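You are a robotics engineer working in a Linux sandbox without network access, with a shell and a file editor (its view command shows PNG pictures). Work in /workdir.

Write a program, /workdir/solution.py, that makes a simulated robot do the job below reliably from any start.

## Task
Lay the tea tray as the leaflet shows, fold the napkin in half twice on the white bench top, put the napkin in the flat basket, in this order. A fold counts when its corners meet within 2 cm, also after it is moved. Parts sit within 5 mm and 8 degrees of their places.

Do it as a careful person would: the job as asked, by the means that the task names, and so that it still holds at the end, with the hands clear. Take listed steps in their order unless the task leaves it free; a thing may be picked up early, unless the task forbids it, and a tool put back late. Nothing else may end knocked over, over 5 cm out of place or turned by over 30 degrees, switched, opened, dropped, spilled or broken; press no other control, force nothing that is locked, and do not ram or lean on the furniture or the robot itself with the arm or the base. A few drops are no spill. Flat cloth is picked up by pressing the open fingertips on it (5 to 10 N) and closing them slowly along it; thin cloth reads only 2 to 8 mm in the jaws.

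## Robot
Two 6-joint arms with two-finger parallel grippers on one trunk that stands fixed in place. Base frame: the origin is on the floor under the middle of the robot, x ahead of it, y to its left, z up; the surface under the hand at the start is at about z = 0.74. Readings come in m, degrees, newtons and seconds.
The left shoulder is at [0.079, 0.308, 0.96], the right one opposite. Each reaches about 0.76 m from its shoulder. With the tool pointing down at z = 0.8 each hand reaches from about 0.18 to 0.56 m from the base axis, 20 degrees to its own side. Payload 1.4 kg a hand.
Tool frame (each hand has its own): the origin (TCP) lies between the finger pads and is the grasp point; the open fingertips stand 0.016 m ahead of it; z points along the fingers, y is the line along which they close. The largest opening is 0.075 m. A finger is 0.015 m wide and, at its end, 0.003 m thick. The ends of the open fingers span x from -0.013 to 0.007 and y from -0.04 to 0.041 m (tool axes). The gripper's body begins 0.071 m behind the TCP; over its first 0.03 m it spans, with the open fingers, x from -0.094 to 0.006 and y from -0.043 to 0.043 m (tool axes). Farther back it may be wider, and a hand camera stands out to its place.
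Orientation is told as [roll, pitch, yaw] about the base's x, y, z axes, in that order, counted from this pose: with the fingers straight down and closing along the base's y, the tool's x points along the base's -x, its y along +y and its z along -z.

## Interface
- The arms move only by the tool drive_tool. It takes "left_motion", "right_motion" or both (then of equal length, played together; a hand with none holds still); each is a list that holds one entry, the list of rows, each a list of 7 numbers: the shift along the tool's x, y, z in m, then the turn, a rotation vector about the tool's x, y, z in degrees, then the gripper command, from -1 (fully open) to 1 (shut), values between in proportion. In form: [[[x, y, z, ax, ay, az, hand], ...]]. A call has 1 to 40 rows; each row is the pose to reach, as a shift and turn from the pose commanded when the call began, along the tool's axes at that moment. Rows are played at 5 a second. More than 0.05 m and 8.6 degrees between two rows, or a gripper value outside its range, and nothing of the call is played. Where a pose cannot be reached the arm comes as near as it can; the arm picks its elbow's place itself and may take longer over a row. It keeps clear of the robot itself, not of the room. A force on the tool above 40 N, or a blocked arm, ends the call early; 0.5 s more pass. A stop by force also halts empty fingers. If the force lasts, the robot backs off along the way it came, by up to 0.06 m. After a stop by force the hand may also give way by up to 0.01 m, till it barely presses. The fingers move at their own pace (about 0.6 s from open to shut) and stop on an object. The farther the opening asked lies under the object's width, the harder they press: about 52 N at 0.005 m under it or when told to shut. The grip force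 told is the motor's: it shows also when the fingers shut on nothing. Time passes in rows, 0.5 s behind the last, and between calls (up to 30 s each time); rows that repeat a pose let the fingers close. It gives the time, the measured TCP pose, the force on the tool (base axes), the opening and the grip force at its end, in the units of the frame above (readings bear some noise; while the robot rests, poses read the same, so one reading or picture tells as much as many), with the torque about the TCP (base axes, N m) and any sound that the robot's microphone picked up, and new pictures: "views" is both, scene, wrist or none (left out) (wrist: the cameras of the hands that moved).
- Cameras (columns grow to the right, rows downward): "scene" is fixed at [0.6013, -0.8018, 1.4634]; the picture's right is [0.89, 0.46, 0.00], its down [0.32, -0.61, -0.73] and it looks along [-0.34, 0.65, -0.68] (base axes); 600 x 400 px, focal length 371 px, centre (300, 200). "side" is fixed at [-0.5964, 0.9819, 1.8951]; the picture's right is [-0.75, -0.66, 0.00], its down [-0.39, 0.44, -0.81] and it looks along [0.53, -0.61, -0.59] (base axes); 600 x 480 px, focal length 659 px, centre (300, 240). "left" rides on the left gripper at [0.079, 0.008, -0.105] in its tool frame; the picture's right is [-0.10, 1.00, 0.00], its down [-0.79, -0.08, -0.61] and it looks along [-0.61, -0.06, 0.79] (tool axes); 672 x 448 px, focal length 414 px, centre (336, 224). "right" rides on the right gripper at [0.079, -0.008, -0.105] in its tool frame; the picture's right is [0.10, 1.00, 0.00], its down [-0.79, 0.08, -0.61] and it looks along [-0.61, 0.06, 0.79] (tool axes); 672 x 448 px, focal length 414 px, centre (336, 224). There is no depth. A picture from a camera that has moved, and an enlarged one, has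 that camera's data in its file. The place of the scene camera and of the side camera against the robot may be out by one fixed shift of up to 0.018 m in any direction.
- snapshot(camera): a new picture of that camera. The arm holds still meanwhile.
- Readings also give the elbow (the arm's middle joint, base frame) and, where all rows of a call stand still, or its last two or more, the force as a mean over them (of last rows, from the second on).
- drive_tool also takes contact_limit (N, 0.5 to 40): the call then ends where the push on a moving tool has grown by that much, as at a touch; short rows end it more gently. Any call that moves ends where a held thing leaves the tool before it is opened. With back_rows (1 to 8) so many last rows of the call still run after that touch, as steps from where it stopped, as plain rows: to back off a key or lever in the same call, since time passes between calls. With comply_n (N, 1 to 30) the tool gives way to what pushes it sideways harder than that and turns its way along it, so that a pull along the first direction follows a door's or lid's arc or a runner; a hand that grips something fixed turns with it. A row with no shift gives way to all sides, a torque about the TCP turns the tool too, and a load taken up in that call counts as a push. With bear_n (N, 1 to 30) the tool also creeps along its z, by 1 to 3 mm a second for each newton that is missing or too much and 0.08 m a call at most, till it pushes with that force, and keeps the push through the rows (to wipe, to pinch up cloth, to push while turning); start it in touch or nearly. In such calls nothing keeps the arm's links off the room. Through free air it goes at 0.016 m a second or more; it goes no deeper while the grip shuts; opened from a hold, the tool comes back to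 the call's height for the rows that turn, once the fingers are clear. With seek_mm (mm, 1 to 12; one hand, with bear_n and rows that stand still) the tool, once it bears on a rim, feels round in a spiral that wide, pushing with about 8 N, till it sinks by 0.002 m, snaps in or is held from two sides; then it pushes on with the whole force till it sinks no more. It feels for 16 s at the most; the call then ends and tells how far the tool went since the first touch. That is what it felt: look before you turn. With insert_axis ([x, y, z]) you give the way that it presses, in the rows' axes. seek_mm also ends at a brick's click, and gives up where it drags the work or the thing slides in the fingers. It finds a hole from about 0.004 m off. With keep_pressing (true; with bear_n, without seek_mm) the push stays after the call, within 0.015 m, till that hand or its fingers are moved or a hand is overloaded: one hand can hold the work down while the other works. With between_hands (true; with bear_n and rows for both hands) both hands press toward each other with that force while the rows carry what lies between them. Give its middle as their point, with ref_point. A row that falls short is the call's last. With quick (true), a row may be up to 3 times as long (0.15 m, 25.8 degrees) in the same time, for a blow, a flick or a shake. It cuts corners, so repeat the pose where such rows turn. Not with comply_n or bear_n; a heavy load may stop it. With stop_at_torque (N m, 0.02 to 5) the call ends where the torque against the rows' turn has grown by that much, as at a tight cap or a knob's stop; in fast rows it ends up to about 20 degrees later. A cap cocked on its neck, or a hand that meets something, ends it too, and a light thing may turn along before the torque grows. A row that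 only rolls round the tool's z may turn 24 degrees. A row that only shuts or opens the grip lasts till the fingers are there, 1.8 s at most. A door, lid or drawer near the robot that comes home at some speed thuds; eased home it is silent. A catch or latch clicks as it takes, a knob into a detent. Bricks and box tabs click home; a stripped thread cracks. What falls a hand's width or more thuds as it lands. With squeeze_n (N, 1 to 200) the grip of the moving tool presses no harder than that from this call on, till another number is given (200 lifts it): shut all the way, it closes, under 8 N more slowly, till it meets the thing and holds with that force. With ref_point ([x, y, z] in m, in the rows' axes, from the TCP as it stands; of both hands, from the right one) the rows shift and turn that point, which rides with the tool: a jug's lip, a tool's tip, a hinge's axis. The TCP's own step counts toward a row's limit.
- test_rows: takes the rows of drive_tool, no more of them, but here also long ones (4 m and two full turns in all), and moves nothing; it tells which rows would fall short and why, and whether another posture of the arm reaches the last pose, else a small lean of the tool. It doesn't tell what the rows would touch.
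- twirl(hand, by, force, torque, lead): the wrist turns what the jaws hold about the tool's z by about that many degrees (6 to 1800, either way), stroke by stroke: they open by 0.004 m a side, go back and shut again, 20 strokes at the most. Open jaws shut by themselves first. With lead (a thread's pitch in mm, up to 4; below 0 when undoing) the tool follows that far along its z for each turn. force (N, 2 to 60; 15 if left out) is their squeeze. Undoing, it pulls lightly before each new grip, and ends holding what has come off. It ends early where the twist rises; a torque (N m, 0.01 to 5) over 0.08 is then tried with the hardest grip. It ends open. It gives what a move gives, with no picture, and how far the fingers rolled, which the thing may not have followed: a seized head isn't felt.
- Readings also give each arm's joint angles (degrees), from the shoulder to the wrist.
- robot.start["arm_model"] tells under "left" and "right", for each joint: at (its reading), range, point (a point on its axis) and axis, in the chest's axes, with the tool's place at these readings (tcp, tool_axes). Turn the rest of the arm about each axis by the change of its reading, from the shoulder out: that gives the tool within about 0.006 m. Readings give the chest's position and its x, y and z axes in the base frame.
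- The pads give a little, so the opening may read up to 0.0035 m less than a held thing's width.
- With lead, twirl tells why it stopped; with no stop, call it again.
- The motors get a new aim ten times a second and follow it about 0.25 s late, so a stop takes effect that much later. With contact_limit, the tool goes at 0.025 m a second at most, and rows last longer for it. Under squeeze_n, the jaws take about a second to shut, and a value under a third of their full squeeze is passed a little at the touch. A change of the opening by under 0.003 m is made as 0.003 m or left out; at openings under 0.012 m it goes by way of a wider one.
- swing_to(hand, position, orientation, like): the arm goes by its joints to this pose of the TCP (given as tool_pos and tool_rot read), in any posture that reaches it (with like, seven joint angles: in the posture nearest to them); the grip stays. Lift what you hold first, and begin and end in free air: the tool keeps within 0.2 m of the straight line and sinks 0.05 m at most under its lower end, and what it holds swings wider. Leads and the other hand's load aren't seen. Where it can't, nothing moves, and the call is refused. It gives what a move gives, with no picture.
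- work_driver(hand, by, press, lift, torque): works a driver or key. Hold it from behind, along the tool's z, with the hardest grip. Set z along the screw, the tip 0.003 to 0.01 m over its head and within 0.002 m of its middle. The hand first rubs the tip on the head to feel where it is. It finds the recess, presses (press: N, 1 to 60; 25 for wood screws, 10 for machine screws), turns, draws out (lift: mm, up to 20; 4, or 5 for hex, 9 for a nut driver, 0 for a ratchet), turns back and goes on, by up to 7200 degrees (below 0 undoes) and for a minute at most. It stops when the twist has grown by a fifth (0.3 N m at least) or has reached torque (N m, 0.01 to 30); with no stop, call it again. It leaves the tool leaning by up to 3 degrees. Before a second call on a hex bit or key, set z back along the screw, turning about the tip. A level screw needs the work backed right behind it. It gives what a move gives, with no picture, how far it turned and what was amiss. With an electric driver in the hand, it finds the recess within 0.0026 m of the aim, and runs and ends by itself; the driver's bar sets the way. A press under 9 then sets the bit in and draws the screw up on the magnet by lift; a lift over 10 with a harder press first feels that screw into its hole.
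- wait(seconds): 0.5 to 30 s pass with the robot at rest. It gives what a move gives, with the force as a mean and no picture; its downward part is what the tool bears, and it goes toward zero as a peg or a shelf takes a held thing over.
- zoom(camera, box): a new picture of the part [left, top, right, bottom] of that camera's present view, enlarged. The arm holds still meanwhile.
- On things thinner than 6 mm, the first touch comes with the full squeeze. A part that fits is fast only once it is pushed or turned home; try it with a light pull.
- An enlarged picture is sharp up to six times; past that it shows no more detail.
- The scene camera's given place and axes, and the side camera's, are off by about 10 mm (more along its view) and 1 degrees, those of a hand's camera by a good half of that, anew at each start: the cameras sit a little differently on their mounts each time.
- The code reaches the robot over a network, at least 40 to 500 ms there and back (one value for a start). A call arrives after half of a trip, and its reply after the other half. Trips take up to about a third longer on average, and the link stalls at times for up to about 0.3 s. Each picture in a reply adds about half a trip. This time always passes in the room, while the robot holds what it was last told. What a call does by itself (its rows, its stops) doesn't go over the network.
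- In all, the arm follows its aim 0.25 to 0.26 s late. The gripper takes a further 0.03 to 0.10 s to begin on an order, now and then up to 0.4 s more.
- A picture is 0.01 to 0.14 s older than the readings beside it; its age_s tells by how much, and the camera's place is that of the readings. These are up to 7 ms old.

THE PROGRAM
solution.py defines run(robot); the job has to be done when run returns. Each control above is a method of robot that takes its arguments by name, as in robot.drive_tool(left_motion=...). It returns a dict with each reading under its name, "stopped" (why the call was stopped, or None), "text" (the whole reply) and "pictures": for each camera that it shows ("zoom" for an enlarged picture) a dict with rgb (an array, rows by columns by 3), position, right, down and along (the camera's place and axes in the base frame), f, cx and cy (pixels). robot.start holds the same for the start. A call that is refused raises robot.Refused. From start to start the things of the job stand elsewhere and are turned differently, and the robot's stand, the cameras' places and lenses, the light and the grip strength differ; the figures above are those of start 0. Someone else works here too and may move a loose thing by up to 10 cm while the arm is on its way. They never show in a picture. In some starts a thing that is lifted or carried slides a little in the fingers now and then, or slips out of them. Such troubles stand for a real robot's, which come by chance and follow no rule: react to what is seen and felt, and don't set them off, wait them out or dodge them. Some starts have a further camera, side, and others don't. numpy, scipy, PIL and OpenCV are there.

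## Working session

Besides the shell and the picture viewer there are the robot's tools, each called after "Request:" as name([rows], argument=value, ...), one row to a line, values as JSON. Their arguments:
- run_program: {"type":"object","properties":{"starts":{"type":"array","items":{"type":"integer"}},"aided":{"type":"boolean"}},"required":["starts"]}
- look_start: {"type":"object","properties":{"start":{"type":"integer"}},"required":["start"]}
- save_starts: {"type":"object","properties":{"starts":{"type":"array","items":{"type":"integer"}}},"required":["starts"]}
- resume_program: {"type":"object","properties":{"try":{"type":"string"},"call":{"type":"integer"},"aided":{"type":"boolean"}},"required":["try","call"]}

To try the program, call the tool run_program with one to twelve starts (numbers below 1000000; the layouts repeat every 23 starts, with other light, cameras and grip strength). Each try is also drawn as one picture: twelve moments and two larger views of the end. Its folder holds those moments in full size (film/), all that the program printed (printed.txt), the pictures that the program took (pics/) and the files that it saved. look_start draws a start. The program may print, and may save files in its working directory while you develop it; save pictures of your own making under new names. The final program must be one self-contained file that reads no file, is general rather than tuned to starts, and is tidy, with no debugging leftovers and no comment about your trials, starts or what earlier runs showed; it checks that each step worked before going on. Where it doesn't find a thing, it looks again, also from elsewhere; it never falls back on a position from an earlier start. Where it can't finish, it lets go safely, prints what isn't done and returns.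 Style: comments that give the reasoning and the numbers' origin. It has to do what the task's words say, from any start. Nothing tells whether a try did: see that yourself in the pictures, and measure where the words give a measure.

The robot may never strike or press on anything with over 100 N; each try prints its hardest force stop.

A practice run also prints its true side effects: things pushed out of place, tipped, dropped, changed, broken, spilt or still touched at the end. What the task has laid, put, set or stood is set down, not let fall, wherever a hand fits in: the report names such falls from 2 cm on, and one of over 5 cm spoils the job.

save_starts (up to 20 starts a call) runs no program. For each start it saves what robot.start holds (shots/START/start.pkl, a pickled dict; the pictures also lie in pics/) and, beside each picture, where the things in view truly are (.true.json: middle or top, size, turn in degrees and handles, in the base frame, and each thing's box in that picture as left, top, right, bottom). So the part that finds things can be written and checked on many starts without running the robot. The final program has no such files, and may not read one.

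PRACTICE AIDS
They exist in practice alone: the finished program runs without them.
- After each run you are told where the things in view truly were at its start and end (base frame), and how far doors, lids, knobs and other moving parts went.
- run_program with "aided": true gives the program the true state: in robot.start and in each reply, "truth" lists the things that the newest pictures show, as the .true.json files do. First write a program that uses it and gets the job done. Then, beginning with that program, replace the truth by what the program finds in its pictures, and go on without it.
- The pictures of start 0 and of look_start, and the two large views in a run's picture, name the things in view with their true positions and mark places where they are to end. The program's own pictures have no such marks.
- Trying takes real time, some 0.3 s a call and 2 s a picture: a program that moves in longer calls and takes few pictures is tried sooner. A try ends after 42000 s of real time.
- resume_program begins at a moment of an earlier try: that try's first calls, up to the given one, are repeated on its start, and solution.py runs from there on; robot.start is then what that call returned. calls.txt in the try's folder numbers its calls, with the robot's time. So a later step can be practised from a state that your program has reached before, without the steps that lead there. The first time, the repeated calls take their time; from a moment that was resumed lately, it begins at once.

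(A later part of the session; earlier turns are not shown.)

Request:
run_program(starts=[100,101,102,103,104,106,107,108,109,111,112,21], aided=true)

```text
start 100: the program ran to its end; ended at 239 s after 103 calls; force stops 0; side effects: tea napkin is still touched; picture: runs/043_start100/film.png
truly, at the start (base frame, m): tea tray middle [0.321, 0.421, 0.748], turned -77.0 degrees; clay teapot middle [0.54, 0.249, 0.773], turned 10.0 degrees; tea tin middle [0.62, 0.45, 0.774], turned -54.0 degrees; small cup middle [0.296, 0.226, 0.768], turned -7.0 degrees; small cup middle [0.508, -0.215, 0.768], turned -23.0 degrees; small cup middle [0.513, -0.429, 0.768], turned -31.0 degrees; tea strainer middle [0.602, -0.327, 0.758], turned 117.0 degrees; teapot lid middle [0.499, -0.301, 0.753], turned -85.0 degrees; napkin middle [0.384, -0.001, 0.74], its own corners [[0.229, 0.158, 0.742], [0.226, -0.145, 0.741], [0.53, -0.153, 0.741], [0.532, 0.149, 0.741]], 100% lying open; white bench top top [0.528, 0.0, 0.74], turned -90.0 degrees; napkin basket top [0.299, -0.322, 0.744], turned -93.0 degrees; flat basket middle [0.299, -0.322, 0.754], turned -93.0 degrees
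truly, at the end (base frame, m): tea tray middle [0.321, 0.421, 0.748], turned -77.0 degrees; clay teapot middle [0.54, 0.249, 0.773], turned 10.0 degrees; tea tin middle [0.62, 0.45, 0.774], turned -54.0 degrees; small cup middle [0.296, 0.226, 0.768], turned -7.0 degrees; small cup middle [0.508, -0.215, 0.768], turned -23.0 degrees; small cup middle [0.513, -0.429, 0.768], turned -31.0 degrees; tea strainer middle [0.602, -0.327, 0.758], turned 117.0 degrees; teapot lid middle [0.499, -0.301, 0.753], turned -85.0 degrees; napkin middle [0.435, -0.002, 0.745], its own corners [[0.472, 0.096, 0.742], [0.469, 0.092, 0.741], [0.468, 0.094, 0.741], [0.477, 0.075, 0.747]], 27% lying open; white bench top top [0.528, 0.0, 0.74], turned -90.0 degrees; napkin basket top [0.299, -0.322, 0.744], turned -93.0 degrees; flat basket middle [0.299, -0.322, 0.754], turned -93.0 degrees; leaflet middle [0.759, 0.009, 0.873], turned -90.0 degrees

start 101: the program ran to its end; ended at 329 s after 161 calls; force stops 0; side effects: tea napkin is still touched; picture: runs/043_start101/film.png
truly, at the start (base frame, m): tea tray middle [0.347, 0.134, 0.748], turned -180.0 degrees; clay teapot middle [0.567, 0.177, 0.773], turned 82.0 degrees; tea tin middle [0.476, 0.33, 0.774], turned -168.0 degrees; small cup middle [0.585, 0.003, 0.768], turned -136.0 degrees; small cup middle [0.543, -0.553, 0.768], turned 179.0 degrees; small cup middle [0.573, -0.633, 0.768], turned -79.0 degrees; tea strainer middle [0.587, -0.145, 0.758], turned 49.0 degrees; teapot lid middle [0.605, -0.311, 0.753], turned -73.0 degrees; napkin middle [0.384, -0.151, 0.74], its own corners [[0.229, 0.008, 0.742], [0.226, -0.295, 0.741], [0.53, -0.303, 0.741], [0.532, -0.001, 0.741]],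 100% lying open; white bench top top [0.528, -0.15, 0.74], turned -90.0 degrees; napkin basket top [0.306, -0.435, 0.744], turned -92.0 degrees; flat basket middle [0.306, -0.435, 0.754], turned -92.0 degrees
truly, at the end (base frame, m): tea tray middle [0.347, 0.134, 0.748], turned -180.0 degrees; clay teapot middle [0.567, 0.177, 0.773], turned 82.0 degrees; tea tin middle [0.476, 0.33, 0.774], turned -168.0 degrees; small cup middle [0.585, 0.003, 0.768], turned -136.0 degrees; small cup middle [0.543, -0.553, 0.768], turned 179.0 degrees; small cup middle [0.573, -0.633, 0.768], turned -79.0 degrees; tea strainer middle [0.587, -0.145, 0.758], turned 49.0 degrees; teapot lid middle [0.605, -0.311, 0.753], turned -73.0 degrees; napkin middle [0.424, -0.185, 0.745], its own corners [[0.472, -0.091, 0.741], [0.462, -0.09, 0.741], [0.465, -0.093, 0.741], [0.47, -0.105, 0.744]], 27% lying open; white bench top top [0.528, -0.15, 0.74], turned -90.0 degrees; napkin basket top [0.306, -0.435, 0.744], turned -92.0 degrees; flat basket middle [0.306, -0.435, 0.754], turned -92.0 degrees; leaflet middle [0.77, -0.099, 0.873], turned -89.0 degrees

start 102: the program ran to its end; ended at 342 s after 162 calls; force stops 0; side effects: none; picture: runs/043_start102/film.png
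truly, at the start (base frame, m): tea tray middle [0.298, 0.346, 0.748], turned -91.0 degrees; clay teapot middle [0.528, 0.232, 0.773], turned -14.0 degrees; tea tin middle [0.709, 0.344, 0.774], turned 104.0 degrees; small cup middle [0.481, 0.455, 0.768], turned 46.0 degrees; small cup middle [0.549, -0.198, 0.768], turned 107.0 degrees; small cup middle [0.663, -0.268, 0.768], turned 169.0 degrees; tea strainer middle [0.456, -0.194, 0.758], turned 5.0 degrees; teapot lid middle [0.569, -0.456, 0.753], turned -9.0 degrees; napkin middle [0.384, -0.001, 0.74], its own corners [[0.229, 0.158, 0.742], [0.226, -0.145, 0.741], [0.53, -0.153, 0.741], [0.532, 0.149, 0.741]], 100% lying open; white bench top top [0.528, 0.0, 0.74], turned -90.0 degrees; napkin basket top [0.29, -0.309, 0.744], turned -86.0 degrees; flat basket middle [0.29, -0.309, 0.754], turned -86.0 degrees
truly, at the end (base frame, m): tea tray middle [0.298, 0.346, 0.748], turned -91.0 degrees; clay teapot middle [0.539, 0.222, 0.773], turned 0.0 degrees; tea tin middle [0.709, 0.344, 0.774], turned 104.0 degrees; small cup middle [0.481, 0.455, 0.768], turned 46.0 degrees; small cup middle [0.549, -0.198, 0.768], turned 107.0 degrees; small cup middle [0.663, -0.268, 0.768], turned 169.0 degrees; tea strainer middle [0.456, -0.194, 0.758], turned 5.0 degrees; teapot lid middle [0.569, -0.456, 0.753], turned -9.0 degrees; napkin middle [0.281, -0.3, 0.749], its own corners [[0.348, -0.212, 0.745], [0.337, -0.222, 0.745], [0.339, -0.226, 0.745], [0.341, -0.224, 0.747]], 27% lying open; white bench top top [0.528, 0.0, 0.74], turned -90.0 degrees; napkin basket top [0.29, -0.309, 0.744], turned -86.0 degrees; flat basket middle [0.29, -0.309, 0.754], turned -86.0 degrees

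start 103: the program ran to its end; ended at 398 s after 174 calls; force stops 0; side effects: none; picture: runs/043_start103/film.png
truly, at the start (base frame, m): tea tray middle [0.373, 0.486, 0.748], turned 86.0 degrees; clay teapot middle [0.55, 0.246, 0.773], turned -9.0 degrees; tea tin middle [0.592, 0.383, 0.774], turned -148.0 degrees; small cup middle [0.625, 0.484, 0.768], turned -12.0 degrees; small cup middle [0.697, -0.273, 0.768], turned 96.0 degrees; small cup middle [0.554, -0.358, 0.768], turned 58.0 degrees; tea strainer middle [0.546, -0.449, 0.758], turned 82.0 degrees; teapot lid middle [0.456, -0.282, 0.753], turned -28.0 degrees; napkin middle [0.384, -0.001, 0.74], its own corners [[0.229, 0.158, 0.742], [0.226, -0.145, 0.741], [0.53, -0.153, 0.741], [0.532, 0.149, 0.741]], 100% lying open; white bench top top [0.528, 0.0, 0.74], turned -90.0 degrees; napkin basket top [0.283, -0.289, 0.744], turned -91.0 degrees; flat basket middle [0.283, -0.289, 0.754], turned -91.0 degrees
truly, at the end (base frame, m): tea tray middle [0.373, 0.486, 0.748], turned 86.0 degrees; clay teapot middle [0.55, 0.246, 0.773], turned -9.0 degrees; tea tin middle [0.592, 0.383, 0.774], turned -148.0 degrees; small cup middle [0.625, 0.484, 0.768], turned -12.0 degrees; small cup middle [0.697, -0.273, 0.768], turned 96.0 degrees; small cup middle [0.554, -0.358, 0.768], turned 58.0 degrees; tea strainer middle [0.546, -0.449, 0.758], turned 82.0 degrees; teapot lid middle [0.456, -0.282, 0.753], turned -28.0 degrees; napkin middle [0.275, -0.282, 0.747], its own corners [[0.356, -0.206, 0.746], [0.348, -0.206, 0.746], [0.346, -0.21, 0.745], [0.352, -0.238, 0.747]], 28% lying open; white bench top top [0.528, 0.0, 0.74], turned -90.0 degrees; napkin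 basket top [0.282, -0.289, 0.744], turned -91.0 degrees; flat basket middle [0.282, -0.289, 0.754], turned -91.0 degrees

start 104: the program ran to its end; ended at 359 s after 170 calls; force stops 0; side effects: tea napkin is still touched; picture: runs/043_start104/film.png
truly, at the start (base frame, m): tea tray middle [0.365, 0.238, 0.748], turned -81.0 degrees; clay teapot middle [0.57, 0.172, 0.773], turned 180.0 degrees; tea tin middle [0.597, 0.432, 0.774], turned -125.0 degrees; small cup middle [0.55, 0.331, 0.768], turned -114.0 degrees; small cup middle [0.576, -0.349, 0.768], turned -113.0 degrees; small cup middle [0.656, -0.444, 0.768], turned 93.0 degrees; tea strainer middle [0.517, -0.475, 0.758], turned -150.0 degrees; teapot lid middle [0.565, -0.259, 0.753], turned 2.0 degrees; napkin middle [0.369, -0.112, 0.74], its own corners [[0.206, 0.038, 0.742], [0.219, -0.264, 0.741], [0.523, -0.256, 0.741], [0.509, 0.046, 0.741]], 100% lying open; white bench top top [0.528, -0.1, 0.74], turned -90.0 degrees; napkin basket top [0.294, -0.393, 0.744], turned -85.0 degrees; flat basket middle [0.294, -0.393, 0.754], turned -85.0 degrees
truly, at the end (base frame, m): tea tray middle [0.365, 0.238, 0.748], turned -81.0 degrees; clay teapot middle [0.57, 0.172, 0.773], turned 180.0 degrees; tea tin middle [0.597, 0.432, 0.774], turned -125.0 degrees; small cup middle [0.55, 0.331, 0.768], turned -114.0 degrees; small cup middle [0.656, -0.444, 0.768], turned 93.0 degrees; teapot lid middle [0.565, -0.259, 0.753], turned 2.0 degrees; napkin middle [0.434, -0.109, 0.745], its own corners [[0.464, -0.012, 0.742], [0.46, -0.005, 0.741], [0.462, -0.009, 0.741], [0.459, -0.026, 0.744]], 27% lying open; white bench top top [0.528, -0.1, 0.74], turned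 -90.0 degrees; napkin basket top [0.294, -0.393, 0.744], turned -85.0 degrees; flat basket middle [0.294, -0.393, 0.754], turned -85.0 degrees; leaflet middle [0.768, -0.122, 0.873], turned -90.0 degrees

start 106: the program ran to its end; ended at 214 s after 109 calls; force stops 0; side effects: tea napkin is still touched; picture: runs/043_start106/film.png
truly, at the start (base frame, m): tea tray middle [0.327, 0.254, 0.748], turned -98.0 degrees; clay teapot middle [0.534, 0.193, 0.773], turned -96.0 degrees; tea tin middle [0.606, 0.333, 0.774], turned -168.0 degrees; small cup middle [0.394, 0.486, 0.768], turned 21.0 degrees; small cup middle [0.506, -0.361, 0.768], turned -55.0 degrees; small cup middle [0.464, -0.528, 0.768], turned -45.0 degrees; tea strainer middle [0.67, -0.364, 0.758], turned -23.0 degrees; teapot lid middle [0.582, -0.125, 0.753], turned 14.0 degrees; napkin middle [0.363, -0.049, 0.74], its own corners [[0.215, 0.117, 0.742], [0.198, -0.185, 0.741], [0.501, -0.208, 0.741], [0.518, 0.094, 0.741]], 100% lying open; white bench top top [0.528, -0.05, 0.74], turned -90.0 degrees; napkin basket top [0.325, -0.329, 0.744], turned -83.0 degrees; flat basket middle [0.325, -0.329, 0.754], turned -83.0 degrees
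truly, at the end (base frame, m): tea tray middle [0.327, 0.254, 0.748], turned -98.0 degrees; clay teapot middle [0.534, 0.193, 0.773], turned -96.0 degrees; tea tin middle [0.606, 0.333, 0.774], turned -168.0 degrees; small cup middle [0.394, 0.486, 0.768], turned 21.0 degrees; small cup middle [0.506, -0.361, 0.768], turned -55.0 degrees; small cup middle [0.464, -0.528, 0.768], turned -45.0 degrees; tea strainer middle [0.67, -0.364, 0.758], turned -23.0 degrees; teapot lid middle [0.582, -0.125, 0.753], turned 14.0 degrees; napkin middle [0.422, -0.028, 0.745], its own corners [[0.457, 0.07, 0.743], [0.456, 0.067, 0.742], [0.456, 0.065, 0.741], [0.454, 0.059, 0.744]], 26% lying open; white bench top top [0.528, -0.05, 0.74], turned -90.0 degrees; napkin basket top [0.325, -0.329, 0.744], turned -83.0 degrees; flat basket middle [0.325, -0.329, 0.754], turned -83.0 degrees; leaflet middle [0.761, -0.023, 0.873], turned -88.0 degrees

start 107: the program ran to its end; ended at 283 s after 159 calls; force stops 0; side effects: none; picture: runs/043_start107/film.png
truly, at the start (base frame, m): tea tray middle [0.349, 0.373, 0.748], turned -93.0 degrees; clay teapot middle [0.548, 0.276, 0.773], turned -7.0 degrees; tea tin middle [0.653, 0.472, 0.774], turned 126.0 degrees; small cup middle [0.346, 0.564, 0.768], turned 90.0 degrees; small cup middle [0.549, -0.23, 0.768], turned -78.0 degrees; small cup middle [0.615, -0.383, 0.768], turned 76.0 degrees; tea strainer middle [0.5, -0.408, 0.758], turned 124.0 degrees; teapot lid middle [0.671, -0.177, 0.753], turned -76.0 degrees; napkin middle [0.48, 0.044, 0.74], its own corners [[0.323, 0.2, 0.742], [0.324, -0.102, 0.741], [0.628, -0.106, 0.741], [0.627, 0.195, 0.741]], 100% lying open; white bench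 top top [0.578, 0.05, 0.74], turned -90.0 degrees; napkin basket top [0.351, -0.223, 0.744], turned -84.0 degrees; flat basket middle [0.351, -0.223, 0.754], turned -84.0 degrees
truly, at the end (base frame, m): tea tray middle [0.349, 0.373, 0.748], turned -93.0 degrees; clay teapot middle [0.548, 0.276, 0.773], turned -7.0 degrees; tea tin middle [0.653, 0.472, 0.774], turned 126.0 degrees; small cup middle [0.346, 0.564, 0.768], turned 90.0 degrees; small cup middle [0.549, -0.23, 0.768], turned -78.0 degrees; small cup middle [0.615, -0.383, 0.768], turned 76.0 degrees; tea strainer middle [0.5, -0.408, 0.758], turned 124.0 degrees; teapot lid middle [0.671, -0.177, 0.753], turned -76.0 degrees; napkin middle [0.353, -0.224, 0.747], its own corners [[0.43, -0.143, 0.745], [0.419, -0.146, 0.745], [0.422, -0.161, 0.745], [0.421, -0.152, 0.747]], 28% lying open; white bench top top [0.578, 0.05, 0.74], turned -90.0 degrees; napkin basket top [0.35, -0.222, 0.744], turned -84.0 degrees; flat basket middle [0.35, -0.222, 0.754], turned -84.0 degrees

start 108: the program ran to its end; ended at 304 s after 145 calls; force stops 0; side effects: tea napkin is still touched; picture: runs/043_start108/film.png
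truly, at the start (base frame, m): tea tray middle [0.301, 0.243, 0.748], turned -93.0 degrees; clay teapot middle [0.504, 0.232, 0.773], turned -14.0 degrees; tea tin middle [0.486, 0.484, 0.774], turned 78.0 degrees; small cup middle [0.471, 0.403, 0.768], turned 0.0 degrees; small cup middle [0.513, -0.262, 0.768], turned -95.0 degrees; small cup middle [0.579, -0.177, 0.768], turned 157.0 degrees; tea strainer middle [0.474, -0.385, 0.758], turned -111.0 degrees; teapot lid middle [0.582, -0.354, 0.753], turned 156.0 degrees; napkin middle [0.384, -0.051, 0.74], its own corners [[0.229, 0.108, 0.742], [0.226, -0.195, 0.741], [0.53, -0.203, 0.741], [0.532, 0.099, 0.741]], 100% lying open; white bench top top [0.528, -0.05, 0.74], turned -90.0 degrees; napkin basket top [0.287, -0.361, 0.744], turned -91.0 degrees; flat basket middle [0.287, -0.361, 0.754], turned -91.0 degrees
truly, at the end (base frame, m): tea tray middle [0.301, 0.243, 0.748], turned -93.0 degrees; clay teapot middle [0.504, 0.232, 0.773], turned -14.0 degrees; tea tin middle [0.486, 0.484, 0.774], turned 78.0 degrees; small cup middle [0.471, 0.403, 0.768], turned 0.0 degrees; small cup middle [0.513, -0.262, 0.768], turned -95.0 degrees; small cup middle [0.579, -0.177, 0.768], turned 157.0 degrees; tea strainer middle [0.474, -0.385, 0.758], turned -111.0 degrees; teapot lid middle [0.582, -0.354, 0.753], turned 156.0 degrees; napkin middle [0.39, -0.044, 0.745], its own corners [[0.411, 0.061, 0.743], [0.41, 0.055, 0.742], [0.41, 0.051, 0.741], [0.412, 0.046, 0.744]], 27% lying open; white bench top top [0.528, -0.05, 0.74], turned -90.0 degrees; napkin basket top [0.287, -0.361, 0.744], turned -91.0 degrees; flat basket middle [0.287, -0.361, 0.754], turned -91.0 degrees; leaflet middle [0.767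, -0.05, 0.873], turned -90.0 degrees

start 109: the program ran to its end; ended at 337 s after 170 calls; force stops 0; side effects: none; picture: runs/043_start109/film.png
truly, at the start (base frame, m): tea tray middle [0.338, 0.159, 0.748], turned -89.0 degrees; clay teapot middle [0.54, 0.09, 0.773], turned -6.0 degrees; tea tin middle [0.569, 0.233, 0.774], turned 167.0 degrees; small cup middle [0.62, 0.362, 0.768], turned -169.0 degrees; small cup middle [0.561, -0.378, 0.768], turned 162.0 degrees; small cup middle [0.576, -0.536, 0.768], turned -111.0 degrees; tea strainer middle [0.627, -0.142, 0.758], turned 85.0 degrees; teapot lid middle [0.714, -0.371, 0.753], turned 5.0 degrees; napkin middle [0.385, -0.148, 0.74], its own corners [[0.231, 0.011, 0.742], [0.226, -0.291, 0.741], [0.53, -0.301, 0.741], [0.534, 0.001, 0.741]], 100% lying open; white bench top top [0.578, -0.15, 0.74], turned -90.0 degrees; napkin basket top [0.359, -0.46, 0.744], turned -91.0 degrees; flat basket middle [0.359, -0.46, 0.754], turned -91.0 degrees
truly, at the end (base frame, m): tea tray middle [0.338, 0.159, 0.748], turned -89.0 degrees; clay teapot middle [0.54, 0.09, 0.773], turned -6.0 degrees; tea tin middle [0.569, 0.233, 0.774], turned 167.0 degrees; small cup middle [0.62, 0.362, 0.768], turned -169.0 degrees; small cup middle [0.561, -0.378, 0.768], turned 162.0 degrees; small cup middle [0.576, -0.536, 0.768], turned -111.0 degrees; tea strainer middle [0.627, -0.142, 0.758], turned 85.0 degrees; teapot lid middle [0.714, -0.371, 0.753], turned 5.0 degrees; napkin middle [0.357, -0.467, 0.747], its own corners [[0.435, -0.405, 0.746], [0.435, -0.386, 0.746], [0.435, -0.393, 0.745], [0.423, -0.415, 0.748]], 30% lying open; white bench top top [0.578, -0.15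, 0.74], turned -90.0 degrees; napkin basket top [0.359, -0.461, 0.744], turned -91.0 degrees; flat basket middle [0.359, -0.461, 0.754], turned -91.0 degrees

start 111: the program ran to its end; ended at 376 s after 178 calls; force stops 0; side effects: none; picture: runs/043_start111/film.png
truly, at the start (base frame, m): tea tray middle [0.363, 0.283, 0.748], turned -90.0 degrees; clay teapot middle [0.565, 0.188, 0.773], turned 3.0 degrees; tea tin middle [0.764, 0.268, 0.774], turned -118.0 degrees; small cup middle [0.487, 0.484, 0.768], turned 100.0 degrees; small cup middle [0.535, -0.304, 0.768], turned -117.0 degrees; small cup middle [0.53, -0.396, 0.768], turned -152.0 degrees; tea strainer middle [0.714, -0.318, 0.758], turned -98.0 degrees; teapot lid middle [0.741, -0.41, 0.753], turned -84.0 degrees; napkin middle [0.45, -0.064, 0.74], its own corners [[0.304, 0.103, 0.742], [0.284, -0.198, 0.741], [0.587, -0.225, 0.741], [0.607, 0.077, 0.741]], 100% lying open; white bench top top [0.578, -0.05, 0.74], turned -90.0 degrees; napkin basket top [0.342, -0.336, 0.744], turned -84.0 degrees; flat basket middle [0.342, -0.336, 0.754], turned -84.0 degrees
truly, at the end (base frame, m): tea tray middle [0.363, 0.283, 0.748], turned -90.0 degrees; clay teapot middle [0.565, 0.188, 0.773], turned 3.0 degrees; tea tin middle [0.764, 0.268, 0.774], turned -118.0 degrees; small cup middle [0.487, 0.484, 0.768], turned 100.0 degrees; small cup middle [0.535, -0.304, 0.768], turned -117.0 degrees; small cup middle [0.53, -0.396, 0.768], turned -152.0 degrees; tea strainer middle [0.714, -0.318, 0.758], turned -98.0 degrees; teapot lid middle [0.741, -0.41, 0.753], turned -84.0 degrees; napkin middle [0.338, -0.343, 0.747], its own corners [[0.404, -0.271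, 0.747], [0.407, -0.253, 0.746], [0.408, -0.26, 0.745], [0.396, -0.281, 0.748]], 29% lying open; white bench top top [0.578, -0.05, 0.74], turned -90.0 degrees; napkin basket top [0.342, -0.336, 0.744], turned -84.0 degrees; flat basket middle [0.342, -0.336, 0.754], turned -84.0 degrees

start 112: the program ran to its end; ended at 335 s after 166 calls; force stops 0; side effects: none; picture: runs/043_start112/film.png
truly, at the start (base frame, m): tea tray middle [0.319, 0.146, 0.748], turned -95.0 degrees; clay teapot middle [0.534, 0.163, 0.773], turned 176.0 degrees; tea tin middle [0.436, 0.324, 0.774], turned -13.0 degrees; small cup middle [0.615, 0.332, 0.768], turned -129.0 degrees; small cup middle [0.578, -0.316, 0.768], turned 22.0 degrees; small cup middle [0.478, -0.533, 0.768], turned 161.0 degrees; tea strainer middle [0.479, -0.415, 0.758], turned -75.0 degrees; teapot lid middle [0.579, -0.586, 0.753], turned -72.0 degrees; napkin middle [0.457, -0.143, 0.74], its own corners [[0.295, 0.008, 0.742], [0.306, -0.293, 0.741], [0.608, -0.289, 0.741], [0.599, 0.012, 0.741]], 100% lying open; white bench top top [0.528, -0.15, 0.74], turned -90.0 degrees; napkin basket top [0.32, -0.442, 0.744], turned -91.0 degrees; flat basket middle [0.32, -0.442, 0.754], turned -91.0 degrees
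truly, at the end (base frame, m): tea tray middle [0.319, 0.146, 0.748], turned -95.0 degrees; clay teapot middle [0.534, 0.163, 0.773], turned 176.0 degrees; tea tin middle [0.436, 0.324, 0.774], turned -13.0 degrees; small cup middle [0.615, 0.332, 0.768], turned -129.0 degrees; small cup middle [0.578, -0.316, 0.768], turned 22.0 degrees; small cup middle [0.478, -0.533, 0.768], turned 161.0 degrees; tea strainer middle [0.479, -0.415, 0.758], turned -75.0 degrees; teapot lid middle [0.579, -0.586, 0.753], turned -72.0 degrees; napkin middle [0.317, -0.445, 0.747], its own corners [[0.393, -0.372, 0.746], [0.394, -0.375, 0.746], [0.393, -0.374, 0.745], [0.385, -0.388, 0.749]], 28% lying open; white bench top top [0.528, -0.15, 0.74], turned -90.0 degrees; napkin basket top [0.32, -0.442, 0.744], turned -91.0 degrees; flat basket middle [0.32, -0.442, 0.754], turned -91.0 degrees

start 21: the program ran to its end; ended at 263 s after 133 calls; force stops 0; side effects: tea napkin is still touched; picture: runs/043_start21/film.png
truly, at the start (base frame, m): tea tray middle [0.368, 0.238, 0.748], turned -90.0 degrees; clay teapot middle [0.573, 0.18, 0.773], turned 1.0 degrees; tea tin middle [0.377, 0.45, 0.774], turned -75.0 degrees; small cup middle [0.547, 0.374, 0.768], turned 33.0 degrees; small cup middle [0.628, -0.204, 0.768], turned -59.0 degrees; small cup middle [0.593, -0.466, 0.768], turned -101.0 degrees; tea strainer middle [0.585, -0.317, 0.758], turned -25.0 degrees; teapot lid middle [0.368, -0.515, 0.753], turned -49.0 degrees; napkin middle [0.415, -0.046, 0.74], its own corners [[0.26, 0.112, 0.742], [0.257, -0.19, 0.741], [0.561, -0.198, 0.741], [0.563, 0.104, 0.741]], 100% lying open; white bench top top [0.578, -0.05, 0.74],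 turned -90.0 degrees; napkin basket top [0.366, -0.32, 0.744], turned -92.0 degrees; flat basket middle [0.366, -0.32, 0.754], turned -92.0 degrees; leaflet middle [0.754, 0.064, 0.873], turned -90.0 degrees
truly, at the end (base frame, m): tea tray middle [0.368, 0.238, 0.748], turned -90.0 degrees; clay teapot middle [0.573, 0.18, 0.773], turned 1.0 degrees; tea tin middle [0.377, 0.45, 0.774], turned -75.0 degrees; small cup middle [0.547, 0.374, 0.768], turned 33.0 degrees; small cup middle [0.628, -0.204, 0.768], turned -59.0 degrees; small cup middle [0.593, -0.466, 0.768], turned -101.0 degrees; tea strainer middle [0.585, -0.317, 0.758], turned -25.0 degrees; teapot lid middle [0.368, -0.515, 0.753], turned -49.0 degrees; napkin middle [0.423, -0.061, 0.744], its own corners [[0.479, 0.028, 0.742], [0.472, 0.027, 0.741], [0.474, 0.022, 0.741], [0.481, 0.011, 0.745]], 28% lying open; white bench top top [0.578, -0.05, 0.74], turned -90.0 degrees; napkin basket top [0.365, -0.32, 0.744], turned -92.0 degrees; flat basket middle [0.365, -0.32, 0.754], turned -92.0 degrees; leaflet middle [0.754, 0.064, 0.873], turned -90.0 degrees
```

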